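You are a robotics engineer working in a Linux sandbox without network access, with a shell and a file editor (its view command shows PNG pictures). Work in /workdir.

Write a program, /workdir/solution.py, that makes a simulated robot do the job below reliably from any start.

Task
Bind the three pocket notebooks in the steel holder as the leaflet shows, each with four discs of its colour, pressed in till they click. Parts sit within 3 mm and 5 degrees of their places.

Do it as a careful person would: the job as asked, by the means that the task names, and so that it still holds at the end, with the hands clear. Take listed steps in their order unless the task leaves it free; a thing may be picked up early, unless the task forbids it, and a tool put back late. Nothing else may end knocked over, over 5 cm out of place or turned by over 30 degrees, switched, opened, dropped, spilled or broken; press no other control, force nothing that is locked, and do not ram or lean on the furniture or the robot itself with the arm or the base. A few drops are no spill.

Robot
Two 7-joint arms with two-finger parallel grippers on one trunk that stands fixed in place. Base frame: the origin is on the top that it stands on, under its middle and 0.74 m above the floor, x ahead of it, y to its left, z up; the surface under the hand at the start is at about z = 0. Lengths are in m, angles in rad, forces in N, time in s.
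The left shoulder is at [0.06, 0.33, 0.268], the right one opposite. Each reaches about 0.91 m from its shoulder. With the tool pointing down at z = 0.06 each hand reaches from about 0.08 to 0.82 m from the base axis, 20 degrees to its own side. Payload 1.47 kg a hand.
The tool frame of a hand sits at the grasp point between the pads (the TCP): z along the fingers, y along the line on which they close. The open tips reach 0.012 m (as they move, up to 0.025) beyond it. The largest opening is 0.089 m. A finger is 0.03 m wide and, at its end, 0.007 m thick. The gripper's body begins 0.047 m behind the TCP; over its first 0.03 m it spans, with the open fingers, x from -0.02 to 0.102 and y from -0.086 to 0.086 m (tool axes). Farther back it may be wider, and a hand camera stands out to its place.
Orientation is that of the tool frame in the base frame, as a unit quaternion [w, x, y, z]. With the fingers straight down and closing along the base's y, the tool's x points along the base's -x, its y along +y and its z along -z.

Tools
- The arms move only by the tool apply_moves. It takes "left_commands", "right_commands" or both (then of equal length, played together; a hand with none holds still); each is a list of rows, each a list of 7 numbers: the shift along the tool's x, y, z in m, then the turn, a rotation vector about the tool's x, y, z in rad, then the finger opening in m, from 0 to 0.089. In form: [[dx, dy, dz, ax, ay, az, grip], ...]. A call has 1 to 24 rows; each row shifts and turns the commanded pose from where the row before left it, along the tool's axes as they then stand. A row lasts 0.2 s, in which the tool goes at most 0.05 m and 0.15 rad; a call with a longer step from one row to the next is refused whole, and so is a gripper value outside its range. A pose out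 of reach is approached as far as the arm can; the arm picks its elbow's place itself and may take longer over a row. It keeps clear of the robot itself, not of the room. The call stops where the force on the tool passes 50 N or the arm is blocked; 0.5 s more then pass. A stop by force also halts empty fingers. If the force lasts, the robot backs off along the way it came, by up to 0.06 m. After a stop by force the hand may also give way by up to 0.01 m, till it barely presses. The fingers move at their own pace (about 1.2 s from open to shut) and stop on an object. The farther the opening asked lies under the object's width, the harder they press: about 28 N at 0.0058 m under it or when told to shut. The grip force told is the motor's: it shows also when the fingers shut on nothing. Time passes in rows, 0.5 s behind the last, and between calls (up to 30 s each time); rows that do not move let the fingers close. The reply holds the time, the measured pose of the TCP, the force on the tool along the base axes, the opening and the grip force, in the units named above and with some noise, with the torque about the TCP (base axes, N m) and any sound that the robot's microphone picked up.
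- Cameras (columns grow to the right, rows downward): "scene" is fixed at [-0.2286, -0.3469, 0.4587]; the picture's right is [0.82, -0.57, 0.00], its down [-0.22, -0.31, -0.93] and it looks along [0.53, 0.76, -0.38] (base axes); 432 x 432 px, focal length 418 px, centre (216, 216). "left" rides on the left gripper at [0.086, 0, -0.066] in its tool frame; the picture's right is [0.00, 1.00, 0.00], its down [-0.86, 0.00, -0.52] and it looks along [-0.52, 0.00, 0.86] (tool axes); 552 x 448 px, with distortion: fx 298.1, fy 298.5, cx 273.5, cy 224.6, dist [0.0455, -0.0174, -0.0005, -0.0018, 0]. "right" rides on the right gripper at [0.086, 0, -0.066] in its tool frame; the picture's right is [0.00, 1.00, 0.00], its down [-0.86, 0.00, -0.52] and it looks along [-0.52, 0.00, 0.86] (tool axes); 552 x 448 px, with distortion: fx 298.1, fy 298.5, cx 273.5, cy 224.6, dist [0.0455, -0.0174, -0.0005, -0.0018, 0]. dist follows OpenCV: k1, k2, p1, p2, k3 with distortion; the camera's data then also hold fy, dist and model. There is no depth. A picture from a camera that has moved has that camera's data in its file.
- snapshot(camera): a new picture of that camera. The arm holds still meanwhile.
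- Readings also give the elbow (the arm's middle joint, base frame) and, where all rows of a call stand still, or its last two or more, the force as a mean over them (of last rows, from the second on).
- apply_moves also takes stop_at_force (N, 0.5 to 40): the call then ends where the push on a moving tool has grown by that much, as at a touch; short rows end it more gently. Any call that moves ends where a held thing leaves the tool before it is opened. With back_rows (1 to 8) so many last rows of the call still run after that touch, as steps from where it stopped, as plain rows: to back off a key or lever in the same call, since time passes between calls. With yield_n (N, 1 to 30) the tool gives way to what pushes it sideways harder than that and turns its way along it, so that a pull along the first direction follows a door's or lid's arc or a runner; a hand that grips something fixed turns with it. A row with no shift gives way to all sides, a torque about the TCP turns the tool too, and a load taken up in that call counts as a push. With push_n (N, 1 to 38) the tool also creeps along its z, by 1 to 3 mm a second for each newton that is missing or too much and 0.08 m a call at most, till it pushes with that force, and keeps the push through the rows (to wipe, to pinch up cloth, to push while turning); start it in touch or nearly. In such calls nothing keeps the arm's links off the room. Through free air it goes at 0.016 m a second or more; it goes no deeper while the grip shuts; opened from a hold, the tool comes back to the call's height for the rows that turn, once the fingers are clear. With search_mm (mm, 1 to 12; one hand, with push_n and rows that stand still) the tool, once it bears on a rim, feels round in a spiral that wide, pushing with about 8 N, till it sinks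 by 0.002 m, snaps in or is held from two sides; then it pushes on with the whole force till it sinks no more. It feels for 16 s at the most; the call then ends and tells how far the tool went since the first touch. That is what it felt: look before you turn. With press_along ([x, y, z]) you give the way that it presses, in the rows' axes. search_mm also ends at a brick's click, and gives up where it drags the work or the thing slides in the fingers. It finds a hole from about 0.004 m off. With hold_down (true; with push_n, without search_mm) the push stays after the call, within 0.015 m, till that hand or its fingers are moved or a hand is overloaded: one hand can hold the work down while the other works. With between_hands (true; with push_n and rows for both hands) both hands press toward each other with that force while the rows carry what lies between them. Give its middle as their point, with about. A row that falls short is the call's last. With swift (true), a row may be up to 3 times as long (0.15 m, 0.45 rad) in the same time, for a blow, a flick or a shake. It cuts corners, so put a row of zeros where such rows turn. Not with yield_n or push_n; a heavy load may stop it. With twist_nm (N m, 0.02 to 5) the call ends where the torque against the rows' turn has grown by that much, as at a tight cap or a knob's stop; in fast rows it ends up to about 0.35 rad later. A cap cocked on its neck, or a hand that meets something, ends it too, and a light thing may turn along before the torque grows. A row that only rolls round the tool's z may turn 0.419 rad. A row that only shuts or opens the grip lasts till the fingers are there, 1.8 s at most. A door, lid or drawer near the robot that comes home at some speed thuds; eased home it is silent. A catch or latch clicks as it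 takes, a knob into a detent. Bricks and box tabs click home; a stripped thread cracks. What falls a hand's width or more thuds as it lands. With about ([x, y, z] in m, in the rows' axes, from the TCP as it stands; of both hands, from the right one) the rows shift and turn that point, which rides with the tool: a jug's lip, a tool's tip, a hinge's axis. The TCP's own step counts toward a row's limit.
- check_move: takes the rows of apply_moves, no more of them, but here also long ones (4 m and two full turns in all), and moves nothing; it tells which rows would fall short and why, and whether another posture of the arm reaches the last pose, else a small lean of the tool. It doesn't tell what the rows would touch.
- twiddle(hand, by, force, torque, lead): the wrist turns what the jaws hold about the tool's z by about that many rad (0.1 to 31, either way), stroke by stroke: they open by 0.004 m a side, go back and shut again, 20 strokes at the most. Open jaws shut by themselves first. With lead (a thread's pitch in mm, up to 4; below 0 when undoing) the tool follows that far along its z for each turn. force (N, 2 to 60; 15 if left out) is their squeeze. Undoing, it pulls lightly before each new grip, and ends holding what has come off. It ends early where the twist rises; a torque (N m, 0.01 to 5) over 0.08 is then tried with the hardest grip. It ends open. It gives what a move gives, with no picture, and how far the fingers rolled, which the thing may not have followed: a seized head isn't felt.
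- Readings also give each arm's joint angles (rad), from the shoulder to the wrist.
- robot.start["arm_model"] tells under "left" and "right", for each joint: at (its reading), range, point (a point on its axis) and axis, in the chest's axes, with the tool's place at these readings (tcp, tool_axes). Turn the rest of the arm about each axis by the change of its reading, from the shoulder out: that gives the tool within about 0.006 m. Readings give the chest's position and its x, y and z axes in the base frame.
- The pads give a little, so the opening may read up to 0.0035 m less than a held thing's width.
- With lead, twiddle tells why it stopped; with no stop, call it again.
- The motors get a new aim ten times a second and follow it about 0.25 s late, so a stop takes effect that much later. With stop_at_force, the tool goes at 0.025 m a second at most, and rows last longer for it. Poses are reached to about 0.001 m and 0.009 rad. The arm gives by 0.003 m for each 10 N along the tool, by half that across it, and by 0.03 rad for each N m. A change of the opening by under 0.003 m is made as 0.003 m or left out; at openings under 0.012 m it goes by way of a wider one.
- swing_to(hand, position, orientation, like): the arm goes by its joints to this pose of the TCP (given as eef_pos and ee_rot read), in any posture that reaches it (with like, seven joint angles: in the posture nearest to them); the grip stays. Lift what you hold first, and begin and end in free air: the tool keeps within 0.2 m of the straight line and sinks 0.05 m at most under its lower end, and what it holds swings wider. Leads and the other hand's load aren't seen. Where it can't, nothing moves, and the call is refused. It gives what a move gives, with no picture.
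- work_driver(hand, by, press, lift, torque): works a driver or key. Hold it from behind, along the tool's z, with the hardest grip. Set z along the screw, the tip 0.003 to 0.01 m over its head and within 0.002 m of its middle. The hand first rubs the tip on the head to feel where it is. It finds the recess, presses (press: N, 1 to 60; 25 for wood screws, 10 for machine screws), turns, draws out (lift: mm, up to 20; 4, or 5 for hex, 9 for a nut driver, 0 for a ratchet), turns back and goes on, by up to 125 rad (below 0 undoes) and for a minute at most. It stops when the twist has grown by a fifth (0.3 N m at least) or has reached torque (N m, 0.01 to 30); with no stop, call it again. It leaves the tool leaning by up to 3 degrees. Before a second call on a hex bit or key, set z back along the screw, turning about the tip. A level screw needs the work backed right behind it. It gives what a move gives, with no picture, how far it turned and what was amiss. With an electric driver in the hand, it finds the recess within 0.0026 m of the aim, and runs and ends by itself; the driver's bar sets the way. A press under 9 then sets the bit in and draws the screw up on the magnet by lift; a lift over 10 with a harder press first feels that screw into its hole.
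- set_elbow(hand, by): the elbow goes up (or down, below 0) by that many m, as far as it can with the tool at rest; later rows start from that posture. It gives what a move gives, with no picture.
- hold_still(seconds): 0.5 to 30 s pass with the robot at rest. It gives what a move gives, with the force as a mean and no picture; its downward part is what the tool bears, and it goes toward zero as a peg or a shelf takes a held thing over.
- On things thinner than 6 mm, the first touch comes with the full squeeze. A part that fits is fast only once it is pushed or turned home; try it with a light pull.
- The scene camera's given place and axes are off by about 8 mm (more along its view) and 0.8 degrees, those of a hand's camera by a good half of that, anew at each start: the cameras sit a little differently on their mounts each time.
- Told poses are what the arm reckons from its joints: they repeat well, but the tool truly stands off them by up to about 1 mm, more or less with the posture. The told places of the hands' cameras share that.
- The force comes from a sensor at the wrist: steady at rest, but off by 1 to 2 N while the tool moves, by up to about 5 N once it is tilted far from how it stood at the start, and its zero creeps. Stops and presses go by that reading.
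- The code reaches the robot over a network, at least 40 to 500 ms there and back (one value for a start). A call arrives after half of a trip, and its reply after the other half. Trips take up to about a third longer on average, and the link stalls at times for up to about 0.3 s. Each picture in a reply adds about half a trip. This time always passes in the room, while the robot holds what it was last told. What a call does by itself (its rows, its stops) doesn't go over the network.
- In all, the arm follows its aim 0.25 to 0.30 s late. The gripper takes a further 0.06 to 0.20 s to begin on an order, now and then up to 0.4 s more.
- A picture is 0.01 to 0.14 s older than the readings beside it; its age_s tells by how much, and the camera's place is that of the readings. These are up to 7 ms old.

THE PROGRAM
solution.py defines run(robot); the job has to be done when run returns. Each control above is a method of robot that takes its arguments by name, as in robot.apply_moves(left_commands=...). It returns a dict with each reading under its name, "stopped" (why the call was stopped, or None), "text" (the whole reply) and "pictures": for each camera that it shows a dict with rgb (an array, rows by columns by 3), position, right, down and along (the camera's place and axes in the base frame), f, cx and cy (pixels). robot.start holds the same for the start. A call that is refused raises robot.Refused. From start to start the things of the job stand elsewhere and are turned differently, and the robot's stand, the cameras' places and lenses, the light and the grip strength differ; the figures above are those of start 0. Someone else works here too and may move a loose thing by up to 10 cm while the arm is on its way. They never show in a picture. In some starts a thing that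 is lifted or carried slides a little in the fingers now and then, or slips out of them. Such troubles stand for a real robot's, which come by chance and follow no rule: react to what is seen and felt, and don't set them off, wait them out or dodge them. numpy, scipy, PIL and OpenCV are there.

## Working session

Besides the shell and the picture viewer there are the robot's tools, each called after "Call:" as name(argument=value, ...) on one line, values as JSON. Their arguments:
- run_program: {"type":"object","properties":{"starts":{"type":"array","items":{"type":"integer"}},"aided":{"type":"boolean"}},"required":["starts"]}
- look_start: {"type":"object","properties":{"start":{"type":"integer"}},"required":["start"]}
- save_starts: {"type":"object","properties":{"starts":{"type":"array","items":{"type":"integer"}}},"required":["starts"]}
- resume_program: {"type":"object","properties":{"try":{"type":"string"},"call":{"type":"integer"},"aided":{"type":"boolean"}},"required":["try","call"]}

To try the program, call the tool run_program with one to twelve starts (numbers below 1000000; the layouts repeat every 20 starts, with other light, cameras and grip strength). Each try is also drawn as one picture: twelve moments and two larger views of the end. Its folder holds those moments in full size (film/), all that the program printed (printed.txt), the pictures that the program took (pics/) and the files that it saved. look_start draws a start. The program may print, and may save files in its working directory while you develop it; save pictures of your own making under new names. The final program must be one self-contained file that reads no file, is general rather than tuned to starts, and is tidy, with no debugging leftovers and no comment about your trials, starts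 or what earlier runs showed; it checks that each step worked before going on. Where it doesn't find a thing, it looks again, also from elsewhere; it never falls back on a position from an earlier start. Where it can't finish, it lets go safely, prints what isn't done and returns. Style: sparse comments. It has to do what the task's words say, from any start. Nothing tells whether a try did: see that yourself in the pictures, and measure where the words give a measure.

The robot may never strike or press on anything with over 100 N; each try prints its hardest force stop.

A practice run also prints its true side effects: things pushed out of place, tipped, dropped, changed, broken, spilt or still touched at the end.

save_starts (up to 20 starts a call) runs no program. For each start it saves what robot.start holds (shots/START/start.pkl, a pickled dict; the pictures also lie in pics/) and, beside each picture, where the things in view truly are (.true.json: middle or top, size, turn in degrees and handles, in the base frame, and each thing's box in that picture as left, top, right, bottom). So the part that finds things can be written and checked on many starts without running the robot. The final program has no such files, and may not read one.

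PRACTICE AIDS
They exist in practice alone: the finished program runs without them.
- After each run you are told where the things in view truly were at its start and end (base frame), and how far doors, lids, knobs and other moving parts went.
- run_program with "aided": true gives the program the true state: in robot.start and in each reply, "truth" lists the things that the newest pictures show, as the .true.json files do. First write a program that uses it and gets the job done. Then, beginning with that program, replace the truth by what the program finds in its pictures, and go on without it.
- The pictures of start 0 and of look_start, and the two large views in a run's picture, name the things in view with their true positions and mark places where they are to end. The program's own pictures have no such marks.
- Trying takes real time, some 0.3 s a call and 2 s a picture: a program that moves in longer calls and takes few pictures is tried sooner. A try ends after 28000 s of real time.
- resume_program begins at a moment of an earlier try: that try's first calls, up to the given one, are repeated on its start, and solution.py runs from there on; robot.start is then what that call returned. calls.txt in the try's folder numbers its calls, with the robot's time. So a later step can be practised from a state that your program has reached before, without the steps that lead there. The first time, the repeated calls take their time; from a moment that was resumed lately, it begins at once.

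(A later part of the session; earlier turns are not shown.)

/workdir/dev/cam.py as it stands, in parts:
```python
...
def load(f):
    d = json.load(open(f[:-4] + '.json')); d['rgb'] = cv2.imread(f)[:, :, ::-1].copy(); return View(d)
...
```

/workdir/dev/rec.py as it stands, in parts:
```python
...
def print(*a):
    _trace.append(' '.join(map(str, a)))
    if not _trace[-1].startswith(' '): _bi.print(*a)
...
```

```bash
cd /workdir/dev; cat p3_vis.py
```

```text
# ---------------------------------------------------------------- shapes of the parts
# A notebook's frame: middle of its punched edge, x across the covers, y along the edge, z up.
# A disc's frame: its middle, y along its axle.

BOOK_HALF = np.array([0.0055, 0.0525])
BOOK_HEIGHT = 0.074
SLOTS = 0.0254 * np.array([-1.5, -0.5, 0.5, 1.5])
RACKED_TOP, HELD_TOP = 0.086, 0.082
DISC_RADIUS, DISC_HALF = 0.014, 0.0025
TRAY_HALF, TRAY_TOP = np.array([0.088, 0.075]), 0.012
TRAY_SEATS = np.array([(0.062 * i, 0.038 * j, 0.026) for i in (-1, 0, 1) for j in (-1.5, -0.5, 0.5, 1.5)])
POCKETS = dict(zip(COLOURS, (-0.065, 0.0, 0.065)))
PLATE_HALF, PLATE_TOP, RIM_TOP = np.array([0.095, 0.077]), 0.0085, 0.038


def outline(points, tangents, normals):
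    return np.stack(np.broadcast_arrays(points, tangents, normals), axis=1).astype(float)


def side(a, b, normal, count):
    return outline(np.linspace(a, b, count), unit(np.subtract(b, a)), normal)


def rectangle(middle, half_x, half_y, along_x, along_y):
    sides = []
    for s in (-1, 1):
        for across, along, half, count in ((X * s * half_x, Y, half_y, along_y), (Y * s * half_y, X, half_x, along_x)):
            reach = along * half * (1 - 1 / (count + 0.5))
            sides.append(side(middle + across - reach, middle + across + reach, unit(across), count))
    return np.concatenate(sides)


def ring(count):
    angle = np.arange(count) * 2 * np.pi / count
    return np.c_[np.cos(angle), np.sin(angle), np.zeros(count)]


def dots(colour):
    return np.concatenate([outline([POCKETS[colour], y, PLATE_TOP] + 0.006 * ring(12), np.cross(Z, ring(12)), ring(12))
                           for y in (-0.068, 0.068)])


RIMS = np.concatenate([shape for x in POCKETS.values() for s in (-1, 1) for shape in (
    rectangle(np.array([x + s * 0.00968, 0, RIM_TOP]), 0.0012, 0.058, 0, 10),
    rectangle(np.array([x, s * 0.0569, RIM_TOP]), 0.005, 0.0012, 4, 0))])
HOLDER_EDGES = [(RIMS, 'white')] + [(dots(colour), colour) for colour in COLOURS]
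PAGE_BLOCKS = np.r_[-BOOK_HALF[1], (SLOTS[:, None] + [-0.0018, 0.0018]).ravel(), BOOK_HALF[1]].reshape(-1, 2)
PAGES = np.concatenate([rectangle(Y * (a + b) / 2, 0.0048, (b - a) / 2, 3, 4) for a, b in PAGE_BLOCKS])


def finger_edges(opening):
    tip, sides = tip_reach(opening), []
    for s in (-1, 1):
        def at(x, y, z):
            return np.array([x, s * (opening / 2 + y), tip - z])
        sides += [side(at(.01625, .00695, .006), at(.01625, .00695, .016), s * Y, 5),
                  side(at(.0083, .0139, .021), at(.0083, .0139, .036), s * Y, 6),
                  side(at(-.0144, 0, .007), at(-.0144, 0, .032), -s * Y, 8),
                  side(at(-.01, 0, 0), at(.01, 0, 0), -s * Y, 6),
                  side(at(.01625, .0035, .0012), at(.01625, .0055, .0012), Z, 4)]
    return np.concatenate(sides)


def disc_edges(eye):
    """The silhouette of a disc's rounded rim, seen from a point in its frame."""
    ray = unit(-eye)
    wide = unit(np.cross(ray, Y) + 1e-6 * X)
    narrow = np.cross(ray, wide)
    squash = max(abs(ray[1]), 0.02)
    flat = np.r_[ring(24) * [squash, 1, 0], ring(14)]
    normals = unit(flat[:, :1] * wide + flat[:, 1:2] * narrow)
    points = (DISC_RADIUS - DISC_HALF) * unit(normals * [1, 0, 1]) + DISC_HALF * normals
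    return outline(points, np.cross(ray, normals), normals)


def box(x, y, z):
    return np.array(list(itertools.product(x, y, z)), float)


# ---------------------------------------------------------------- vision

class View:
    def __init__(self, picture, arm):
        self.arm, self.opening = arm, arm.read('opening')
        axes = np.array([picture['right'], picture['down'], picture['along']], float).T
        self.told = frame(picture['position'], Rotation.from_matrix(axes).as_matrix())
        self.lens = np.array([[picture['f'], 0, picture['cx']], [0, picture.get('fy', picture['f']), picture['cy']],
                              [0, 0, 1.0]])
        self.distortion = np.array(picture.get('dist', np.zeros(5)), float)
        rgb = np.asarray(picture['rgb'], np.float32)
        r, g, b = np.moveaxis((rgb / 255) ** 2.2, 2, 0)
        self.light = {'white': np.minimum(np.minimum(r, g), b), 'dark': -(r + g + b) / 3, 'wood': r - g,
                      'red': r - 1.8 * g, 'yellow': g - 2 * b, 'blue': b - r}
        r, g, b = np.moveaxis(cv2.GaussianBlur(rgb, (0, 0), 0.6), 2, 0)
        top, low = np.maximum(np.maximum(r, g), b) + 12, np.minimum(np.minimum(r, g), b)

        def ramp(value, start, full):
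            return ((value / top - start) / (full - start)).clip(0, 1)

        self.kinds = {'red': ramp(np.minimum(r - 1.6 * g + 0.6 * b, r - b), 0.22, 0.42),
                      'yellow': ramp(np.minimum(2 * g - r - b, r - b), 0.2, 0.36),
                      'blue': ramp(np.minimum(b - g, b - 1.5 * r + 0.3 * g), 0.15, 0.3),
                      'wood': ramp(np.minimum(3 * (r - g) + 20, r - b), 0.08, 0.25),
                      'grey': ramp(np.maximum(2.5 * (g - (r + b) / 2), 0.7 * abs(r - b)), 0.26, 0.14),
                      'pale': np.log(low + 25)}
        self.kinds['vivid'] = sum(self.kinds[colour] for colour in COLOURS)
        self.free = self.unhidden()

    @property
    def camera(self):
        return self.told @ nudge(self.arm.camera_error)

    @property
    def tool(self):
        return self.told @ inverse(self.arm.mount)

    def pixels(self, points):
        x, y = np.moveaxis(points[..., :2] / points[..., 2:].clip(1e-3), -1, 0).clip(-1.3, 1.3)
        k1, k2, p1, p2, k3 = self.distortion
        r = x * x + y * y
        gain = 1 + r * (k1 + r * (k2 + r * k3))
        bent = np.stack([x * gain + 2 * p1 * x * y + p2 * (r + 2 * x * x),
                         y * gain + 2 * p2 * x * y + p1 * (r + 2 * y * y)], axis=-1)
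        return bent * np.diag(self.lens)[:2] + self.lens[:2, 2]

    def project(self, points):
        return self.pixels(carry(inverse(self.camera), points))

    def on_plane(self, pixels, z):
        flat = cv2.undistortPoints(np.array(pixels, float).reshape(-1, 1, 2), self.lens, self.distortion)[:, 0]
        camera = self.camera
        rays = np.c_[flat, np.ones(len(flat))] @ camera[:3, :3].T
        return camera[:3, 3] + rays * (z - camera[2, 3]) / np.minimum(rays[:, 2:], -1e-3)

    def cover(self, mask, pixels, margin=2):
        hull = cv2.convexHull(pixels.round().astype(np.int32))
        cv2.fillConvexPoly(mask, hull, 0)
        cv2.polylines(mask, [hull], True, 0, 2 * margin)

    def unhidden(self):
        mask = np.pad(np.ones(np.subtract(self.light['dark'].shape, 6), np.float32), 3)
        to_camera = inverse(self.arm.mount @ nudge(self.arm.camera_error))
        tip, y = tip_reach(self.opening), self.opening / 2
        shapes = [box((-.0145, .0164), (y, y + .007), (tip, tip - .04)),
                  box((-.008, .0085), (y + .002, y + .014), (tip - .016, tip - .05)),
                  np.r_[box((-.016, .016), (y + .002, y + .02), (tip - .04,)),
                        box((-.016, .016), (y + .002, y + .052), (-.05,))],
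                  box((-.025, .026), (0, .045), (-.052, -.06))]
        for shape, s in itertools.product(shapes, (-1, 1)):
            self.cover(mask, self.pixels(carry(to_camera, shape * [1, s, 1])))
        return mask

    def sample(self, kind, points):
        """The values of a kind at those of the points that are in sight."""
        pixels = self.project(points)
        return look_up(self.kinds[kind], pixels)[look_up(self.free, pixels) > 0.9]

    def share(self, kind, points):
        values = self.sample(kind, points)
        return values.mean() if len(values) else np.nan

    def edges(self, to_camera, shape, channel, reach):
        """Where the picture shows each point of an outline, searched across the outline."""
        here, ahead, outside = (self.pixels(carry(to_camera, shape[:, 0] + 1e-4 * step))
                                for step in (0, shape[:, 1], shape[:, 2]))
        along = unit(ahead - here)
        across = along[:, ::-1] * [1, -1]
        across *= np.sign(((outside - here) * across).sum(1))[:, None]
        steps = np.arange(-reach - 3, reach + 3.01, 0.25)
        grid = here[:, None, None] + across[:, None, None] * steps[:, None, None] + \
            along[:, None, None] * np.array([[-1.0], [0], [1]])
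        slope = -4 * ndimage.gaussian_filter1d(look_up(self.light[channel], grid).mean(2), 3, order=1)[:, 12:-12]
        level = 0.01 - look_up(self.light['dark'], grid).mean((1, 2))
        steps = steps[12:-12]
        peaks = (slope[:, 1:-1] >= slope[:, :-2]) & (slope[:, 1:-1] > slope[:, 2:])
        best = 1 + (peaks * slope[:, 1:-1] * (1 - 0.5 * (steps[1:-1] / reach) ** 2)).argmax(1)
        a, b, c = (slope[np.arange(len(best)), best + k] for k in (-1, 0, 1))
        offset = steps[best] + 0.125 * ((a - c) / np.minimum(a - 2 * b + c, -1e-9)).clip(-1, 1)
        sight = look_up(np.ones_like(self.free) if channel == 'dark' else self.free, here) > 0.9
        return here + across * offset[:, None], across, sight & (b >= np.maximum(a, c)) & (b > 0.04 * level), sight


def look_up(image, pixels):
    return ndimage.map_coordinates(image, [pixels[..., 1], pixels[..., 0]], order=1)


def fit(tracks, spread, reaches=(8, 4, 2)):
    """Fits outlines to pictures. A track is (view, outline, channel, function: unknowns -> frame in the camera).

    Gives the unknowns, the share of the points in sight that lie on an edge, and their number."""
    spread = np.array(spread, float)
    x = np.zeros(len(spread))
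    for reach in reaches:
        found = [view.edges(place(x * spread), shape, channel, reach) for view, shape, channel, place in tracks]

        def errors(x):
            return np.concatenate([((view.pixels(carry(place(x * spread), shape[ok, 0])) - at[ok]) * across[ok]).sum(1)
                                   for (view, shape, _, place), (at, across, ok, _) in zip(tracks, found)])

        def cost(x):
            e = errors(x) / (0.2 * reach)
            return np.r_[np.sign(e) * np.sqrt(np.log1p(e * e)), x]

        x = least_squares(cost, x, max_nfev=15, xtol=1e-4, ftol=1e-4).x
    good = (abs(errors(x)) < 1.2).sum()
    return x * spread, good / max(sum(sight.sum() for *_, sight in found), 1), good


def refine(views, pose, shapes, spread, reaches=(8, 4, 2)):
    """Corrects a pose by a shift and turn in its own axes; zeros in spread stay fixed."""
    free = np.eye(6)[np.nonzero(spread)]
    tracks = [(view, shape, channel, lambda x, seen=inverse(view.camera) @ pose: seen @ nudge(x @ free))
              for view in views for shape, channel in shapes]
    x, share, count = fit(tracks, free @ spread, reaches)
    return pose @ nudge(x @ free), share if count >= 8 else 0.0


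def search(view, pattern, yaws, count, apart=0.03):
    """The best level poses of a pattern of (kind, points, weight) in a picture."""
    cell, pad = 0.0025, 56
    xs, ys = np.arange(0.0, 0.56, cell), view.camera[1, 3] + np.arange(-0.36, 0.36, cell)
    layers = []
    for kind, points, weight in pattern:
        pixels = view.project(np.stack(np.meshgrid(xs, ys, points[0, 2], indexing='ij'), -1)[:, :, 0])
        sight = look_up(view.free, pixels) > 0.9
        values = cv2.GaussianBlur(look_up(view.kinds[kind], pixels), (0, 0), 0.7) * weight
        unseen = np.percentile(values[sight], 20) if sight.any() else 0
        layers.append(np.pad(np.where(sight, values, unseen), pad, constant_values=unseen) / len(points))
    best, best_yaw = np.full((len(xs), len(ys)), -np.inf, np.float32), np.zeros((len(xs), len(ys)))
    for yaw in yaws:
        score = np.zeros_like(best)
        for layer, (_, points, _) in zip(layers, pattern):
            for i, j, _ in (pad + points @ turn(2, yaw).T / cell).round().astype(int):
                score += layer[i:i + len(xs), j:j + len(ys)]
        best_yaw[score > best] = yaw
        best = np.maximum(best, score)
    for _ in range(count):
        i, j = np.unravel_index(best.argmax(), best.shape)
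        best[np.hypot(xs[:, None] - xs[i], ys - ys[j]) < apart] = -np.inf
        yield frame((xs[i], ys[j], 0), turn(2, best_yaw[i, j]))


LEVEL = np.array([0.01, 0.01, 0, 0, 0, 0.1])
HALF_TURN = np.radians(np.arange(-90, 90, 4))


def calibrate(arm, views, holder=None):
    """Finds how the camera truly sits, from the open fingers and, if given, from the holder."""
    mount = arm.mount
    if holder is None:
        shape = finger_edges(views[0].opening)
        steps = np.arange(-0.0105, 0.011, 0.0015)
        shifts = box(steps, steps, 2 * steps)
        inside, outside = (carry(inverse(mount), shape[:, 0] + s * 0.0012 * shape[:, 2]) - shifts[:, None] for s in (-1, 1))
        contrast = sum((look_up(view.kinds['pale'], view.pixels(outside)) -
                        look_up(view.kinds['pale'], view.pixels(inside))).clip(-0.3, 0.3).mean(1) for view in views)
        arm.camera_error = np.r_[shifts[contrast.argmax()], 0, 0, 0]
    guess = arm.camera_error * [1, 1, 1, 0, 0, 0]
    tracks = [(view, finger_edges(view.opening), 'dark', lambda x: inverse(mount @ nudge(guess + x[:6]))) for view in views]
    if holder is not None:
        tracks += [(view, shape, channel, lambda x, told=view.told:
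                    inverse(told @ nudge(guess + x[:6])) @ holder @ shift(*x[6:8]) @ spin(2, x[8]))
                   for view in views for shape, channel in HOLDER_EDGES]
    x, share, _ = fit(tracks, [.005, .005, .008, .004, .004, .004, .01, .01, .05], (8, 5, 3, 2))
    arm.camera_error = guess + x[:6]
    for view in views:
        view.free = view.unhidden()
    return (None if holder is None else holder @ shift(*x[6:8]) @ spin(2, x[8])), share


def find_holder(view):
    pattern = [(colour, box([x], (-0.068, 0.068), [PLATE_TOP]), 0.5) for colour, x in POCKETS.items()]
    pattern += [('grey', box((-.088, -.04, -.025, .025, .04, .088), np.linspace(-.07, .07, 5), [PLATE_TOP]), 2)]
    found = [refine([view], pose, HOLDER_EDGES, LEVEL, (5, 3, 2))
             for pose in search(view, pattern, np.r_[HALF_TURN, HALF_TURN + np.pi], 3, 0.01)]
    pose, share = max(found, key=lambda f: f[1])
    whole = len(view.sample('grey', carry(pose, RIMS[:, 0]))) / len(RIMS)
    return pose, share * whole


def find_tray(view):
    middle = Z * TRAY_TOP
    pattern = [('wood', rectangle(middle, *(TRAY_HALF - 0.005), 8, 8)[:, 0], 1),
               ('wood', rectangle(middle, *(TRAY_HALF + 0.007), 8, 8)[:, 0], -1),
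               ('wood', box((-0.031, 0.031), np.linspace(-0.06, 0.06, 5), [TRAY_TOP]), 0.3),
               ('vivid', TRAY_SEATS + 0.005 * Z, 0.3)]
    shapes = [(rectangle(middle, *TRAY_HALF, 14, 14), 'wood')]
    found = []
    for pose in search(view, pattern, HALF_TURN, 2, 0.08):
        pose, _ = refine([view], pose, shapes, LEVEL, (6, 3))
        score = sum(weight * view.sample(kind, carry(pose, points)).sum() / len(points)
                    for kind, points, weight in pattern[:3])
        found.append((pose, score / 1.3))
    return max(found, key=lambda f: f[1])


def seat_colours(view, tray):
    """For each seat of the tray in sight, the colour of the disc that stands in it, or None."""
    crown = np.array([[0, 0, .011], [.005, 0, .009], [-.005, 0, .009], [0, 0, .006]])
    seen = {}
    for i, seat in enumerate(TRAY_SEATS):
        shares = [view.share(colour, carry(tray, seat + crown)) for colour in COLOURS]
        if np.isfinite(shares[0]):
            seen[i] = COLOURS[np.argmax(shares)] if max(shares) > 0.45 else None
    return seen


def cover_colours(view, book):
    eye = carry(inverse(book), view.camera[:3, 3])
    if abs(unit(eye)[0]) < 0.15:
        return np.zeros(3)
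    face = carry(book, box([np.sign(eye[0]) * BOOK_HALF[0]], (-.035, -.022, .022, .035), (-.018, -.026, -.034)))
    return np.nan_to_num([view.share(colour, face) for colour in COLOURS])


def find_books(view, top):
    along = np.linspace(-0.047, 0.047, 12)
    pattern = [('pale', box((-0.002, 0.002), along, [top]), 1),
               ('pale', np.r_[box((-0.009, 0.009), along, [top]), box([0], (-.06, -.057, .057, .06), [top])], -1)]
    found = []
    for pose in search(view, pattern, HALF_TURN, 8, 0.04):
        tries = [refine([view], pose @ shift(0, y, top), [(PAGES, 'white')], LEVEL, (5, 3, 2)) for y in (0, -.006, .006)]
        pose, share = max(tries, key=lambda f: f[1])
        share *= len(view.sample('pale', carry(pose, PAGES[:, 0]))) / len(PAGES)
        if share > 0.72:
            found.append((pose, share))
    return found
```

```bash
cd /workdir/dev; cat p4_job.py rec.py mk.sh
```

```text
# ---------------------------------------------------------------- the job

BOOK_GAP, DISC_GAP = 0.034, 0.018
BOOK_FLOOR, DISC_FLOOR = 0.185, 0.16
DISC_SEATED = 0.0065


def raised(T, z):
    return shift(z=z - T[2, 3]) @ T


def facing(pose, reference):
    """The pose, or its half turn, whichever is turned more like the reference."""
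    return pose if pose[:3, 0] @ reference[:3, 0] >= 0 else pose @ spin(2, np.pi)


class Job:
    def __init__(self, robot):
        self.robot, self.state = robot, robot.start
        self.arms = [Arm(self, name) for name in HANDS]
        hands = [arm.pose[1, 3] for arm in self.arms]
        self.room = [min(-0.5, min(hands) - 0.2), max(0.5, max(hands) + 0.2)]
        self.middle = np.mean(hands)
        self.holder = self.tray = None
        self.racked = {}
        self.seats = {}
        self.standing = {}

    def leaflet_foot(self, y):
        foot = np.full(np.shape(y), 0.41 if self.holder is None else self.holder[0, 3] + 0.11)
        for pose, size in [(self.tray, 0.105)] + [(book, 0.04) for book in self.racked.values()]:
            if pose is not None:
                foot = np.maximum(foot, pose[0, 3] + size - (abs(y - pose[1, 3]) - 0.1).clip(0))
        return foot

    def look_at(self, point, distance, arms=None, slant=0.1, dislike=lambda yaw: 0):
        """A picture with the point in the part of the view that the fingers leave free."""
        options = []
        for arm, yaw, extra in itertools.product(arms or self.arms, np.arange(16) * np.pi / 8, (0, 0.2, -0.2)):
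            axes = downward(yaw, 0.3 - slant - extra)
            eye = point + distance * turn(2, yaw) @ turn(1, -slant - extra) @ Z
            cost, q = arm.plan([frame(eye - axes @ arm.mount[:3, 3], axes)], arm.joints)
            if np.isfinite(cost):
                options.append((cost + 2 * abs(extra) + dislike(yaw), arm, q[0]))
        for _, arm, q in sorted(options, key=lambda o: o[0])[:6]:
            try:
                arm.travel(q)
            except Trouble as e:
                dbg('look_at', e)
                continue
            arm.set_grip(OPEN)
            return arm.look()
        raise Trouble('no camera gets there')

    def survey(self):
        for arm in self.arms:
            picture = self.robot.start['pictures'][arm.name]
            view = arm.look()
            dbg('fingers', calibrate(arm, [view])[1], arm.camera_error)
        views = []

        def scan(places, find):
            for i in range(len(views) + len(places)):
                if i == len(views):
                    x, y = places.pop(0)
                    views.append(self.look_at(np.array([x, np.clip(y, self.room[0] + .1, self.room[1] - .1), 0]), 0.4))
                found = find(views[i])
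                if found is not None:
                    return found
            raise Trouble('not found')

        def above(limit, find):
            def f(view):
                pose, score = find(view)
                dbg(find.__name__, pose[:2, 3], score)
                return pose if score > limit else None
            return f

        self.holder = scan([(0.29, self.middle + y) for y in (0.08, -0.15, 0.3, -0.35)], above(0.6, find_holder))
        x, y = self.holder[:2, 3]
        self.room = [min(self.room[0], y - 0.52), max(self.room[1], y + 0.52)]
        for arm in self.arms:
            out = np.sign(arm.kin.shoulder[1])
            options = [arm.plan([frame(arm.kin.shoulder + turn(2, out * a) @ [0.3, 0, 0.06], downward(out * a + np.pi))])
                       for a in np.arange(0, 1.5, 0.1)]
            arm.rest = min(enumerate(options), key=lambda o: o[1][0] - 0.05 * o[0])[1][1][0]
        for arm in self.arms:
            arm.stays = False
        self.tray = scan([(x - 0.04, y - 0.22), (x - 0.12, y - 0.2), (x, y - 0.35), (x, y + 0.25)], above(0.8, find_tray))
        view = self.look_at(self.tray[:3, 3], 0.27)
        self.tray = above(0, find_tray)(view)
        self.seats = seat_colours(view, self.tray)
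        dbg(self.seats)

        def three(view):
            books = find_books(view, RACKED_TOP)
            dbg('books', [(b[:2, 3], s) for b, s in books])
            return [book for book, _ in books] if len(books) == 3 else None

        books = scan([(x - 0.04, y + 0.22), (x - 0.12, y + 0.2), (x, y + 0.35), (x, y - 0.25)], three)
        view = self.look_at(np.mean(books, axis=0)[:3, 3] - 0.02 * Z, 0.26, slant=0.55,
                            dislike=lambda yaw: 4 * np.sin(yaw - heading(books[0])) ** 2)
        votes = np.array([cover_colours(view, book) for book in books])
        order = max(itertools.permutations(range(3)), key=lambda p: votes[list(p), range(3)].sum())
        dbg(votes[list(order)].ravel())
        self.racked = {colour: facing(books[i], self.holder) for colour, i in zip(COLOURS, order)}

    def prepare(self, arm):
        if arm.calibrated:
            return
        middle = self.holder[:3, 3] + 0.02 * Z
        views = [self.look_at(middle, 0.25, [arm])]
        first = heading(views[0].tool) + np.pi
        views.append(self.look_at(middle, 0.25, [arm], dislike=lambda yaw: 2 * max(np.cos(yaw - first) + 0.2, 0)))
        for view in views:
            self.hide(view, self.standing.values())
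        self.holder, share = calibrate(arm, views, self.holder)
        dbg('calibrated', arm.name, share, arm.camera_error, self.holder[:3, 3], heading(self.holder))
        arm.calibrated = True

    def hide(self, view, books):
        for book in books:
            view.cover(view.free, view.project(carry(book, box(*np.outer(BOOK_HALF, (-1, 1)), (0, -BOOK_HEIGHT)))), 4)

    def pocket(self, colour):
        return self.holder @ shift(POCKETS[colour], 0, HELD_TOP)

    def stand_book(self, colour):
        book, options = self.racked[colour], []
        for arm, side, lean in itertools.product(self.arms, (1, -1), np.arange(-4, 5) * 0.2):
            grasp = frame((0, 0, -0.014 + 0.005 * abs(lean)), downward(side * np.pi / 2, lean)) @ shift(z=-0.006)
            plans = [arm.plan([raised(T, BOOK_FLOOR), T]) for T in (book @ grasp, self.pocket(colour) @ grasp)]
            cost = plans[0][0] + plans[1][0]
            if np.isfinite(cost):
                options.append((cost + 1.5 * abs(lean) + 0.1 * length(plans[0][1][0] - plans[1][1][0]), side, lean, arm, grasp, plans))
        cost, side, lean, arm, grasp, plans = min(options, key=lambda o: o[0])
        dbg('book', colour, arm.name, cost, side, lean)
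        self.prepare(arm)
        arm.travel(plans[0][1][0], BOOK_FLOOR)
        arm.grip = BOOK_GAP
        arm.line(shift(z=0.048) @ book @ grasp, settle=2)
        seen, share = refine([arm.look()], book, [(PAGES, 'white')], LEVEL, (12, 6, 3, 2))
        dbg('racked', (inverse(book) @ seen)[:3, 3], heading(seen) - heading(book), share, seen[:3, 3])
        arm.line(seen @ grasp, 0.005, stop_at_force=8)
        arm.set_grip(0)
        held = inverse(arm.pose) @ seen
        arm.travel(plans[1][1][0], BOOK_FLOOR)
        arm.line(shift(z=0.04) @ self.pocket(colour) @ inverse(held), settle=2)
        view = arm.look()
        seen, share = refine([view], view.tool @ held, [(PAGES, 'white')], [.001, .005, .005, .05, 0, 0], (10, 5, 2))
        d = inverse(view.tool @ held) @ seen
        dbg('in hand', d[:3, 3], rotvec(d), share)
        self.hide(view, [seen, *self.standing.values()])
        holder, share = refine([view], self.holder, HOLDER_EDGES, LEVEL / 5, (4, 2))
        dbg('holder', holder[:3, 3], heading(holder), share)
        goal = holder @ shift(POCKETS[colour], 0, HELD_TOP) @ inverse(held)
        arm.line(shift(z=0.034) @ goal)
        arm.line(shift(z=0.003) @ goal, 0.003, stop_at_force=8)
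        arm.line(shift(z=-0.005) @ goal, 0.0006, stop_at_force=3)
        dbg('top at', (arm.pose @ held)[:3, 3])
        arm.set_grip(BOOK_GAP)
        arm.line(shift(z=0.048) @ goal, settle=2)
        seen, share = refine([arm.look()], self.pocket(colour), [(PAGES, 'white')], [.002, .002, .005, .03, 0, .03], (10, 5, 2))
        d = inverse(self.pocket(colour)) @ seen
        dbg('standing', d[:3, 3], rotvec(d), share)
        self.standing[colour] = self.pocket(colour)
        del self.racked[colour]

    def fit_disc(self, colour, slot):
        options = []
        goal = self.standing[colour] @ shift(0, SLOTS[slot], DISC_SEATED)
        for arm in self.arms:
            def ways(pose, leans):
                found = []
                for side, lean in itertools.product((0, np.pi), leans):
                    axes = frame(rotation=downward(side, lean))
                    T = pose @ axes @ shift(z=-0.0225)
                    cost, q = arm.plan([raised(T, DISC_FLOOR), T])
                    if np.isfinite(cost):
                        found.append((cost + 2 * abs(lean), axes, lean, q[0]))
                return found
            places = ways(goal, (0, .2, -.2, .4, -.4, .6, -.6))
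            for seat in [i for i, c in self.seats.items() if c == colour] if places else []:
                for pick, place in itertools.product(ways(self.tray @ frame(TRAY_SEATS[seat]), (0, .15, -.15, .3, -.3)), places):
                    options.append((pick[0] + place[0] + 0.1 * length(pick[3] - place[3]) + 0.05 * length(pick[3] - arm.joints), arm, seat, pick, place))
        cost, arm, seat, pick, place = min(options, key=lambda o: o[0])
        dbg('disc', colour, slot, arm.name, seat, cost, pick[2], place[2])
        self.prepare(arm)
        disc = self.tray @ frame(TRAY_SEATS[seat])
        depth = tip_reach(0.005) - min(0.002, 0.005 - 0.0165 * abs(np.sin(pick[2])))
        grasp = pick[1] @ shift(z=-depth)
        arm.travel(pick[3], DISC_FLOOR)
        arm.grip = DISC_GAP
        arm.line(shift(z=0.04) @ disc @ grasp, settle=2)
        view = arm.look()
        seen, share = refine([view], disc, [(disc_edges(carry(inverse(disc), view.camera[:3, 3])), colour)], [.005, .005, 0, .1, 0, 0], (12, 6, 3, 2))
        d = inverse(disc) @ seen
        dbg('seat', d[:3, 3], rotvec(d), share, seen[:3, 3])
        disc = frame(seen[:3, 3], disc[:3, :3])
        arm.line(shift(z=0.022) @ disc @ grasp)
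        arm.line(disc @ grasp, 0.004, stop_at_force=8)
        arm.set_grip(0)
        held = carry(inverse(arm.pose), disc[:3, 3]) * [1, 0, 1]
        arm.travel(place[3], DISC_FLOOR)
        arm.line(shift(z=0.026) @ goal @ place[1] @ frame(-held), settle=2)
        view = arm.look()
        disc = view.tool @ frame(held)
        seen, share = refine([view], disc, [(disc_edges(carry(inverse(disc), view.camera[:3, 3])), colour)], [.002, .002, .002, 0, 0, 0], (8, 4, 2))
        dbg('in hand', held, (inverse(disc) @ seen)[:3, 3], share)
        book, share = refine([view], self.standing[colour], [(PAGES, 'white')], LEVEL / 4, (6, 3, 2))
        d = inverse(self.standing[colour]) @ book
        dbg('book', d[:3, 3], rotvec(d), share)
        goal = book @ shift(0, SLOTS[slot], DISC_SEATED) @ place[1] @ frame(-held)
        arm.line(shift(z=0.015) @ goal)
        arm.line(shift(z=0.009) @ goal, settle=2)
        if slot < 2:
            for z in np.arange(0.0078, -0.012, -0.0012):
                ok = arm.line(shift(z=z) @ goal, settle=2); arm.aim = shift(z=z) @ goal
                dbg('press', round(z, 4), carry(inverse(book) @ arm.pose, held) - [0, SLOTS[slot], 0], arm.read('force'))
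                if abs(arm.read('force')[2]) > 28 or 'click' in self.state['text']:
                    break
        elif slot == 2:
            arm.line(shift(z=-0.008) @ goal, 0.001, stop_at_force=20)
        else:
            arm.play([np.zeros(6)] * 8, push_n=20); arm.aim = arm.pose
        dbg('pressed', carry(inverse(book) @ arm.pose, held) - [0, SLOTS[slot], 0], arm.read('force'))
        arm.line(shift(z=0.0005) @ arm.pose)
        arm.set_grip(DISC_GAP)
        arm.line(shift(z=0.035) @ goal, settle=2)
        view = arm.look()
        disc = book @ shift(0, SLOTS[slot], DISC_SEATED)
        seen, share = refine([view], disc, [(disc_edges(carry(inverse(disc), view.camera[:3, 3])), colour)], [0, .002, .005, .1, 0, 0], (8, 4, 2))
        d = inverse(disc) @ seen
        dbg('after', d[:3, 3], rotvec(d), share)


def run(robot):
    job = Job(robot)
    job.survey()
    for colour in COLOURS:
        job.stand_book(colour)
    for colour in COLOURS[:2]:
        for slot in range(4):
            job.fit_disc(colour, slot)
    for arm in job.arms:
        arm.park()

import pickle as _pk, time as _tm
import builtins as _bi
_trace = []
def print(*a):
    _trace.append(' '.join(map(str, a)))
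    if not _trace[-1].startswith(' '): _bi.print(*a)
def dbg(*a): print('   ', *a)
class _Rec:
    def __init__(s, r):
        s._r = r; s.start = r.start; s.Refused = r.Refused; s.log = [('start', {}, r.start)]; s.last = r.start; s.n = 0
    def __getattr__(s, name):
        def call(**k):
            t = _tm.time(); s.n += 1
            try: r = getattr(s._r, name)(**k)
            except s.Refused as e:
                print('  #%d %s REFUSED %s %s' % (s.n, name, e, k)); s.log.append((name, k, str(e))); raise
            s.log.append((name, k, r))
            h = k.get('hand') or ('left' if 'left_commands' in k else 'right')
            if 'clock' in r:
                extra = {a: b for a, b in r.items() if not a.startswith(('left', 'right', 'chest', 'clock', 'text', 'truth', 'pictures', 'arm_model')) and b}
                print('  #%d %s %s t%.0f' % (s.n, name[:5], h[0], r['clock']), len(k.get(h + '_commands', [])), {a: b for a, b in k.items() if a not in (h + '_commands', 'hand', 'position', 'orientation', 'like')} or '',
                      r[h + '_eef_pos'], 'F', r[h + '_force'], 'op', r[h + '_opening'], r[h + '_finger_force'],
                      ('q %s dq %.2f' % (np.round(r[h + '_joint angles'], 2).tolist(), abs(np.array(r[h + '_joint angles']) - k['like']).max()) if 'like' in k else ''), extra or '')
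            else: print('  #%d %s %s' % (s.n, name, k.get('camera', r['text'])))
            return r
        return call
_run = run
def run(robot):
    r = _Rec(robot)
    np.set_printoptions(precision=4, suppress=True, linewidth=200)
    try: _run(r)
    finally:
        open('trace.txt', 'w').write('\n'.join(_trace) + '\n')
        _pk.dump([(n, k, {**x, 'pictures': {c: {a: b for a, b in p.items() if a != 'rgb'} for c, p in x['pictures'].items()}} if isinstance(x, dict) else x) for n, k, x in r.log], open('log.pkl', 'wb'))
#!/bin/bash
cd /workdir/dev; cat p[0-9]_*.py "$@" rec.py > ../solution.py; python3 -c "import ast;ast.parse(open('../solution.py').read())"
```

```bash
cd /workdir; sed -n 150,460p runs/007_start6/trace.txt | cut -c1-200 | grep -v -E "swing|snapshot" | awk 'NR<30 || (NR>135 && NR<215)'
```

```text
    press -0.0078 [ 0.0007 -0.0006  0.0044] [-0.7, 4.2, 13.7]
  #104 apply l t182 3  [0.2238, 0.0348, 0.1079] F [-1.0, 5.5, 16.3] op 0.0053 26.7  
    press -0.009 [ 0.0009 -0.0007  0.0044] [-1.0, 5.5, 16.3]
  #105 apply l t183 3  [0.224, 0.0347, 0.1079] F [-1.8, 6.1, 18.5] op 0.0053 26.5  
    press -0.0102 [ 0.0011 -0.0008  0.0044] [-1.8, 6.1, 18.5]
  #106 apply l t185 3  [0.2245, 0.0343, 0.1082] F [-2.4, 7.3, 21.1] op 0.0053 26.7  
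    press -0.0114 [ 0.0015 -0.0012  0.0047] [-2.4, 7.3, 21.1]
    pressed [ 0.0015 -0.0012  0.0047] [-2.4, 7.3, 21.1]
  #107 apply l t186 1  [0.2239, 0.0349, 0.1087] F [-1.4, 1.9, 3.7] op 0.0053 26.6  
  #108 apply l t188 2  [0.2236, 0.0352, 0.1091] F [0.0, 0.4, 0.2] op 0.018 0.0  
  #109 apply l t190 4  [0.2227, 0.0358, 0.145] F [-0.2, 0.2, 0.0] op 0.018 0.2  
    after [ 0.     -0.0001  0.0002] [-0.0012 -0.     -0.    ] 0.7631578947368421
    disc red 1 left 10 0.274558100401599 0 0
  #111 apply l t192 1  [0.2225, 0.0357, 0.1605] F [0.0, 0.1, 0.4] op 0.018 0.2  
  #113 apply l t195 5  [0.2487, -0.0985, 0.0876] F [-0.1, 0.0, 0.3] op 0.018 0.1  
    seat [-0.0033  0.0009  0.    ] [-0.0388  0.     -0.    ] 0.4473684210526316 [ 0.2455 -0.0993  0.026 ]
  #115 apply l t197 1  [0.245, -0.0997, 0.0695] F [-0.1, 0.2, 0.1] op 0.018 0.1  
  #116 apply l t199 6 {'stop_at_force': 8} [0.2452, -0.0989, 0.047] F [-0.1, 0.2, 0.2] op 0.018 0.2  
  #117 apply l t201 2  [0.2452, -0.099, 0.0472] F [-0.1, 0.2, 0.2] op 0.0 23.0  
  #118 apply l t203 5  [0.2459, -0.0992, 0.1601] F [-0.1, 0.2, 0.0] op 0.0 23.0  
  #120 apply l t206 3  [0.2209, 0.0622, 0.1353] F [-0.2, 0.0, 0.3] op 0.0 22.8  
    in hand [-0.0001 -0.      0.0212] [0. 0. 0.] 0.0
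    book [ 0.0015 -0.0011  0.    ] [ 0.      0.     -0.0032] 0.7692307692307693
  #122 apply l t208 1  [0.2227, 0.061, 0.1251] F [-0.2, 0.2, 0.3] op 0.0 22.8  
  #123 apply l t209 3  [0.2227, 0.0605, 0.1189] F [-0.2, 0.0, 0.1] op 0.0 23.1  
  #124 apply l t211 3  [0.2227, 0.0604, 0.118] F [-0.1, 0.0, -0.1] op 0.0 23.3  
    press 0.0078 [ 0.     -0.0002  0.0148] [-0.1, 0.0, -0.1]
  #125 apply l t212 3  [0.2228, 0.0604, 0.116] F [0.1, 0.2, 0.2] op 0.0 23.0  
    press 0.0066 [ 0.0001 -0.0002  0.0128] [0.1, 0.2, 0.2]
  #204 apply l t332 3  [0.2873, 0.0359, 0.1083] F [0.2, 1.5, 6.8] op 0.0053 26.4  
    press -0.0042 [ 0.0005 -0.0007  0.005 ] [0.2, 1.5, 6.8]
  #205 apply l t333 3  [0.288, 0.0357, 0.1082] F [-0.4, 1.2, 8.8] op 0.0053 26.5  
    press -0.0054 [ 0.0012 -0.0009  0.0049] [-0.4, 1.2, 8.8]
  #206 apply l t334 3  [0.2882, 0.0354, 0.1081] F [-0.4, 2.0, 10.6] op 0.0053 26.8  
    press -0.0066 [ 0.0014 -0.0012  0.0048] [-0.4, 2.0, 10.6]
  #207 apply l t336 3  [0.2887, 0.0351, 0.1083] F [-0.9, 2.8, 12.8] op 0.0053 26.0  {'heard': 'snap'}
    press -0.0078 [ 0.0019 -0.0015  0.005 ] [-0.9, 2.8, 12.8]
  #208 apply l t338 3  [0.2885, 0.0351, 0.1083] F [-0.4, 2.4, 14.3] op 0.0053 26.0  
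    press -0.009 [ 0.0017 -0.0015  0.005 ] [-0.4, 2.4, 14.3]
  #209 apply l t339 3  [0.2891, 0.035, 0.1082] F [-1.1, 4.1, 18.7] op 0.0053 26.2  
    press -0.0102 [ 0.0023 -0.0016  0.0049] [-1.1, 4.1, 18.7]
  #210 apply l t340 3  [0.289, 0.0349, 0.1082] F [-1.6, 5.1, 21.0] op 0.0053 26.9  
    press -0.0114 [ 0.0022 -0.0017  0.0049] [-1.6, 5.1, 21.0]
    pressed [ 0.0022 -0.0017  0.0049] [-1.6, 5.1, 21.0]
  #211 apply l t342 1  [0.2888, 0.0356, 0.109] F [-0.8, 1.6, 3.6] op 0.0053 26.6  
  #212 apply l t344 2  [0.2884, 0.0359, 0.1094] F [-0.2, 0.0, 0.0] op 0.018 0.0  
  #213 apply l t345 4  [0.2869, 0.0372, 0.145] F [0.0, 0.2, -0.2] op 0.018 0.2  
    after [ 0.     -0.001   0.0006] [-0.006 -0.     0.   ] 0.8157894736842105
    disc yellow 1 left 11 0.2811926516753648 0 0
  #215 apply l t347 1  [0.2867, 0.0363, 0.1605] F [0.4, 0.2, 0.4] op 0.018 0.0  
  #217 apply l t351 5  [0.2294, -0.0655, 0.0871] F [-0.1, 0.2, 0.0] op 0.018 0.0  
    seat [-0.0033 -0.0034  0.    ] [0.0881 0.     0.    ] 0.2894736842105263 [ 0.2282 -0.0705  0.026 ]
  #219 apply l t353 1  [0.2281, -0.0705, 0.0694] F [0.0, 0.2, 0.0] op 0.018 0.0  
  #220 apply l t355 6 {'stop_at_force': 8} [0.2284, -0.0707, 0.0476] F [0.1, 0.0, 0.1] op 0.018 0.1  
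  #221 apply l t357 2  [0.2283, -0.0707, 0.0475] F [0.1, 0.1, 0.2] op 0.0 23.2  
  #222 apply l t359 5  [0.2279, -0.0705, 0.1597] F [0.0, -0.2, 0.1] op 0.0 22.9  
  #224 apply l t362 3  [0.2864, 0.0624, 0.1362] F [-0.1, 0.0, -0.1] op 0.0 22.1  
    in hand [0.0001 0.     0.0215] [0. 0. 0.] 0.0
    book [ 0.002  -0.0011  0.    ] [ 0.      0.     -0.0044] 0.8153846153846154
  #226 apply l t364 1  [0.2886, 0.061, 0.1255] F [0.0, 0.1, 0.1] op 0.0 22.5  
  #227 apply l t365 3  [0.2888, 0.0612, 0.1191] F [0.1, 0.1, 0.2] op 0.0 22.9  
  #228 apply l t367 3  [0.2888, 0.0612, 0.1182] F [0.0, -0.3, 0.1] op 0.0 22.9  
    press 0.0078 [0.0005 0.0003 0.0147] [0.0, -0.3, 0.1]
  #229 apply l t368 3  [0.2888, 0.0611, 0.1163] F [0.0, 0.1, 0.0] op 0.0 23.3  
    press 0.0066 [0.0005 0.0002 0.0128] [0.0, 0.1, 0.0]
  #230 apply l t370 3  [0.2886, 0.061, 0.1152] F [0.0, 0.0, 0.4] op 0.0 22.9  
    press 0.0054 [0.0003 0.0001 0.0117] [0.0, 0.0, 0.4]
  #231 apply l t371 3  [0.2888, 0.061, 0.1142] F [-0.1, 0.0, 0.0] op 0.0 22.5  
    press 0.0042 [0.0005 0.0001 0.0107] [-0.1, 0.0, 0.0]
  #232 apply l t373 3  [0.2885, 0.061, 0.113] F [0.2, 0.0, 0.1] op 0.0 22.1  
    press 0.003 [0.0002 0.0001 0.0095] [0.2, 0.0, 0.1]
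  #233 apply l t374 3  [0.2887, 0.0612, 0.1119] F [0.0, -0.1, 0.1] op 0.0 22.7  
    press 0.0018 [0.0004 0.0003 0.0084] [0.0, -0.1, 0.1]
  #234 apply l t376 3  [0.2889, 0.0612, 0.111] F [0.0, -0.2, 0.1] op 0.0 22.9  
    press 0.0006 [0.0006 0.0003 0.0075] [0.0, -0.2, 0.1]
  #235 apply l t377 3  [0.2886, 0.0611, 0.1088] F [0.0, -0.3, 0.1] op 0.0 22.8  
    press -0.0006 [0.0003 0.0002 0.0053] [0.0, -0.3, 0.1]
  #236 apply l t379 3  [0.2887, 0.0611, 0.108] F [0.0, -0.3, 0.2] op 0.0 22.8  
    press -0.0018 [0.0004 0.0002 0.0045] [0.0, -0.3, 0.2]
  #237 apply l t380 3  [0.2886, 0.0613, 0.1069] F [0.0, -0.1, 0.0] op 0.0 22.5  
    press -0.003 [0.0003 0.0004 0.0034] [0.0, -0.1, 0.0]
  #238 apply l t382 3  [0.2888, 0.061, 0.1068] F [0.2, -0.6, 2.5] op 0.0 21.8  
    press -0.0042 [0.0005 0.0001 0.0033] [0.2, -0.6, 2.5]
  #239 apply l t383 3  [0.2889, 0.061, 0.1068] F [-0.5, 0.7, 5.7] op 0.0 21.8  
    press -0.0054 [0.0006 0.0001 0.0033] [-0.5, 0.7, 5.7]
  #240 apply l t385 3  [0.2888, 0.061, 0.1067] F [0.5, 1.9, 7.5] op 0.0 22.1  
    press -0.0066 [0.0005 0.0001 0.0032] [0.5, 1.9, 7.5]
  #241 apply l t386 3  [0.2888, 0.061, 0.1067] F [0.0, 2.8, 10.0] op 0.0 21.9  
    press -0.0078 [0.0005 0.0001 0.0032] [0.0, 2.8, 10.0]
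  #242 apply l t388 3  [0.2889, 0.061, 0.1067] F [-1.5, 4.8, 14.8] op 0.0 22.0  
    press -0.009 [0.0006 0.0001 0.0032] [-1.5, 4.8, 14.8]
  #243 apply l t389 3  [0.2893, 0.0606, 0.1068] F [-1.8, 5.8, 17.2] op 0.0 22.4  
    press -0.0102 [ 0.001  -0.0003  0.0033] [-1.8, 5.8, 17.2]
  #244 apply l t391 3  [0.2896, 0.0605, 0.1068] F [-2.5, 6.6, 19.5] op 0.0 21.9  
    press -0.0114 [ 0.0013 -0.0004  0.0033] [-2.5, 6.6, 19.5]
    pressed [ 0.0013 -0.0004  0.0033] [-2.5, 6.6, 19.5]
  #245 apply l t392 1  [0.2892, 0.0607, 0.1069] F [-0.2, -0.5, 1.5] op 0.0 23.1  
  #246 apply l t393 2  [0.2896, 0.0611, 0.108] F [0.0, 1.9, 1.5] op 0.0176 0.0  
  #247 apply l t395 4  [0.2883, 0.0606, 0.1454] F [0.0, 0.2, -0.2] op 0.018 0.0  
    after [0.     0.0001 0.0033] [ 0.0398  0.     -0.    ] 0.3157894736842105
    disc yellow 2 left 11 0.2970850401482618 0 0
  #249 apply l t397 1  [0.2888, 0.0606, 0.1609] F [-0.1, 0.0, -0.1] op 0.018 0.1  
  #251 apply l t401 5  [0.2294, -0.0655, 0.087] F [0.1, 0.0, 0.1] op 0.018 0.0  
    seat [-0.0038 -0.004   0.    ] [ 0.0085 -0.      0.    ] 0.2631578947368421 [ 0.228  -0.0713  0.026 ]
  #253 apply l t403 1  [0.228, -0.0714, 0.0696] F [0.0, -0.2, 0.2] op 0.018 0.1  
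  #254 apply l t405 6 {'stop_at_force': 8} [0.2273, -0.0707, 0.0472] F [-0.1, -0.1, 0.0] op 0.018 0.0  
  #255 apply l t407 2  [0.2284, -0.0707, 0.0474] F [0.0, -0.3, 0.0] op 0.0 22.4  
  #256 apply l t409 5  [0.2275, -0.071, 0.1597] F [0.2, 0.0, 0.0] op 0.0 22.7  
```

View /workdir/runs/007_start6/film.png

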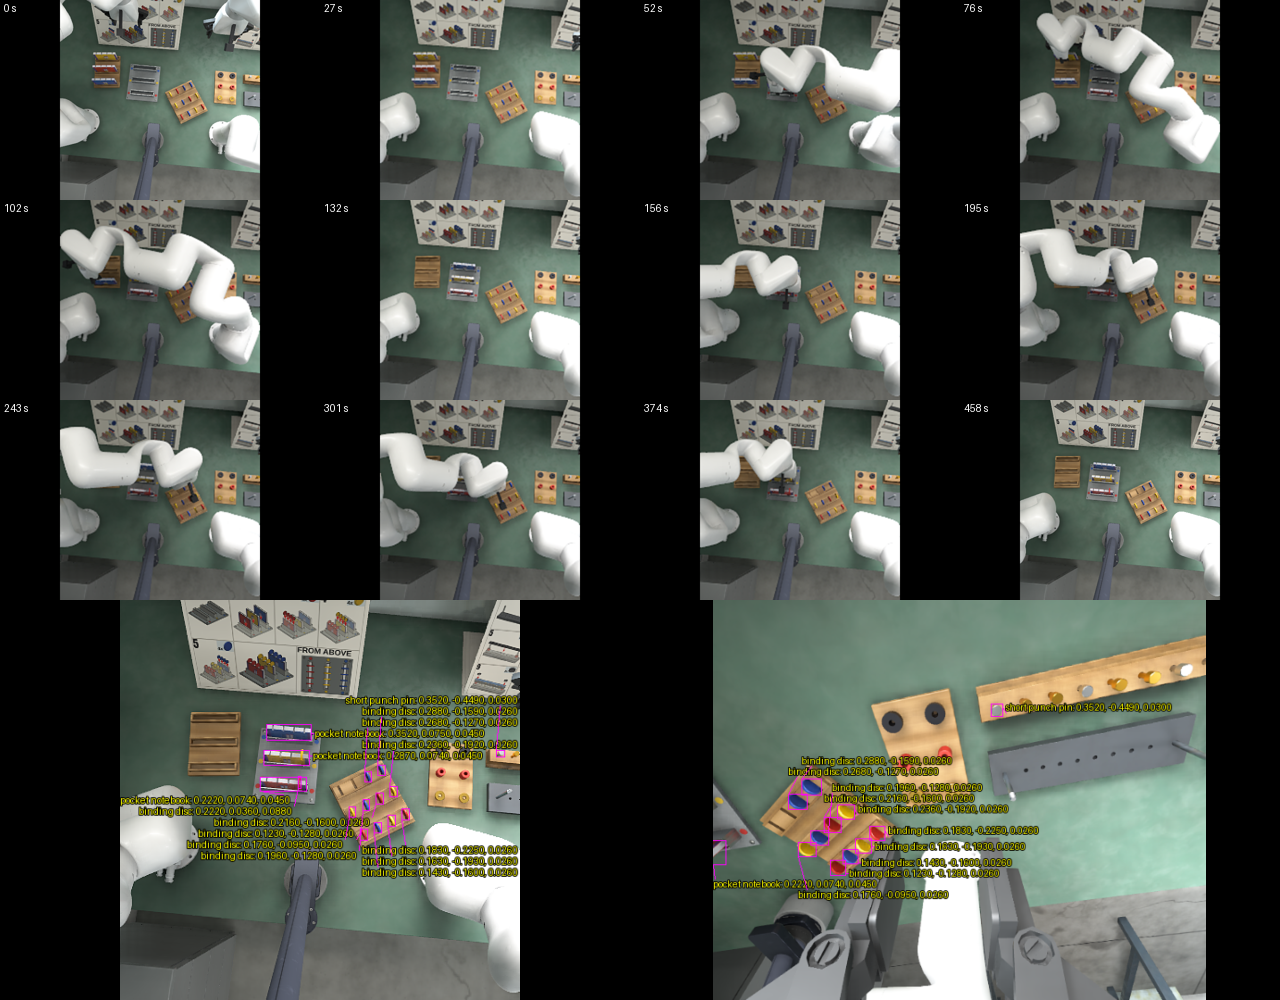

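```bash
cd /workdir; ls runs/007_start6/pics | head -60 | tr '\n' ' '; cat dev/mont.py dev/off.py; python3 - <<'E'
import pickle
log=pickle.load(open('runs/007_start6/log.pkl','rb'))
print(log[103][2]['text'])
E
grep -n -E "stop_at_force': 20|push_n" runs/007_start6/trace.txt | cut -c1-400
```

```text
000_left.json 000_left.png 000_right.json 000_right.png 000_scene.json 000_scene.png 001_left.json 001_left.png 002_right.json 002_right.png 005_left.json 005_left.png 010_left.json 010_left.png 014_left.json 014_left.png 018_left.json 018_left.png 023_right.json 023_right.png 027_right.json 027_right.png 031_right.json 031_right.png 039_right.json 039_right.png 047_right.json 047_right.png 052_right.json 052_right.png 060_right.json 060_right.png 068_right.json 068_right.png 073_right.json 073_right.png 081_right.json 081_right.png 088_right.json 088_right.png 094_left.json 094_left.png 098_left.json 098_left.png 101_left.json 101_left.png 110_left.json 110_left.png 136_left.json 136_left.png 141_left.json 141_left.png 149_left.json 149_left.png 174_left.json 174_left.png 179_left.json 179_left.png 186_left.json 186_left.png import sys,cv2,numpy as np
# usage: mont.py out cols scale files...
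out,cols,sc=sys.argv[1],int(sys.argv[2]),float(sys.argv[3])
ims=[]
for f in sys.argv[4:]:
    crop=None
    if ':' in f: f,c=f.split(':'); crop=c
    im=cv2.imread(f)
    if crop=='r': im=im[::-1,::-1]
    elif crop: x0,y0,x1,y1=map(int,crop.split(',')); im=im[y0:y1,x0:x1]
    im=cv2.resize(im,None,fx=sc,fy=sc,interpolation=cv2.INTER_CUBIC if sc>1 else cv2.INTER_AREA)
    cv2.putText(im,f.split('/')[-1][:-4],(3,14),0,.45,(0,255,255),1)
    ims.append(im)
h=max(i.shape[0] for i in ims);w=max(i.shape[1] for i in ims)
ims=[cv2.copyMakeBorder(i,0,h-i.shape[0],0,w-i.shape[1],0) for i in ims]
while len(ims)%cols: ims.append(np.zeros_like(ims[0]))
cv2.imwrite(out,np.vstack([np.hstack(ims[i:i+cols]) for i in range(0,len(ims),cols)]))
import os,glob,json,pickle,time,sys
D=os.path.dirname(os.path.abspath(__file__))+'/'
exec(''.join(open(f).read() for f in sorted(glob.glob(D+'p[0-9]_*.py'))))
np.set_printoptions(precision=4,suppress=True,linewidth=190)
def dbg(*a): print('   ',*a)
class FakeArm:
    mount=Arm.mount
    def __init__(s,n): s.name=n; s.mounts=[]; s.camera_error=np.zeros(6)
    def read(s,k): return s.st[f'{s.name}_{k}']
    pose=Arm.pose
def load_run(d):
    """views of a run, in order, with .n (call), .rgb, .st (last reading), .truth"""
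    log=pickle.load(open(d+'/log.pkl','rb')); arms={h:FakeArm(h) for h in HANDS}; st=log[0][2]; out=[]
    files=sorted((f for f in glob.glob(d+'/pics/*.png') if '/000_' not in f),key=lambda f:int(os.path.basename(f).split('_')[0]))
    for n,(name,k,r) in enumerate(log):
        if isinstance(r,dict) and 'clock' in r: st=r
        if name=='snapshot':
            f=files.pop(0)
            if k['camera']=='scene': continue
            a=arms[k['camera']]; a.st=st; p=dict(r['pictures'][k['camera']]); p['rgb']=cv2.imread(f)[:,:,::-1].copy()
            a.mounts.append(inverse(a.pose)@frame(p['position'],np.array([p['right'],p['down'],p['along']]).T))
            v=View(p,a); v.rgb=p['rgb']; v.n=n; v.st=st; v.file=f; v.truth=r.get('truth'); out.append(v)
    return out,arms,log
def draw(v,items,sc=2,mask=True):
    im=cv2.resize(v.rgb[:,:,::-1],None,fx=sc,fy=sc,interpolation=cv2.INTER_CUBIC)
    if mask:
        c,_=cv2.findContours(cv2.resize(v.free,None,fx=sc,fy=sc).round().astype(np.uint8),cv2.RETR_LIST,cv2.CHAIN_APPROX_SIMPLE); cv2.drawContours(im,c,-1,(255,0,255),1)
    for P in items:
        for u in v.project(P): cv2.circle(im,tuple(int(x) for x in ((u+.5)*sc-.5).round()),1,(0,255,0),-1)
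    return im
clock: 180.3
left_eef_pos: [0.2236, 0.0349, 0.1079]
left_ee_rot: [0.001, 0.001, 1.0, 0.0]
left_force: [-0.7, 4.2, 13.7]
left_mean force: [-0.73, 4.1, 13.74]
left_wrist_torque: [0.03, -0.03, 0.01]
left_opening: 0.0053
left_finger_force: 26.2
left_joint angles: [1.059, -0.244, 0.007, 2.679, 0.0, 0.705, -2.077]
left_elbow: [0.0501, 0.3469, 0.565]
right_eef_pos: [0.3543, -0.3897, 0.3284]
right_ee_rot: [0.0, 0.995, -0.098, 0.0]
right_force: [0.1, 0.3, 0.1]
right_mean force: [0.17, 0.31, 0.04]
right_wrist_torque: [-0.04, 0.01, -0.01]
right_opening: 0.0341
right_finger_force: 0.0
right_joint angles: [-0.19, -0.611, -0.007, 2.299, -0.003, 1.452, 0.002]
right_elbow: [-0.063, -0.3071, 0.5379]
left joints allow a turn about the tool's z of: [1.047, -5.934]
chest position: [0.0, -0.0001, 0.2679]
chest axes: [[1.0, 0.0, 0.0001], [0.0, 1.0, 0.0], [-0.0001, 0.0, 1.0]]
heard: snap
237:  #158 apply l t263 18 {'stop_at_force': 20} [0.2232, 0.0863, 0.1069] F [-2.4, 4.7, 10.9] op 0.0 21.4  
261:  #176 apply l t290 8 {'push_n': 20} [0.2237, 0.1112, 0.1067] F [-5.4, 8.3, 19.8] op 0.0 22.1  
399:  #262 apply l t420 18 {'stop_at_force': 20} [0.2892, 0.0866, 0.107] F [-2.6, 3.5, 10.3] op 0.0 21.7  
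423:  #280 apply l t447 8 {'push_n': 20} [0.2888, 0.1112, 0.1069] F [-5.0, 7.8, 20.5] op 0.0 22.3  
```

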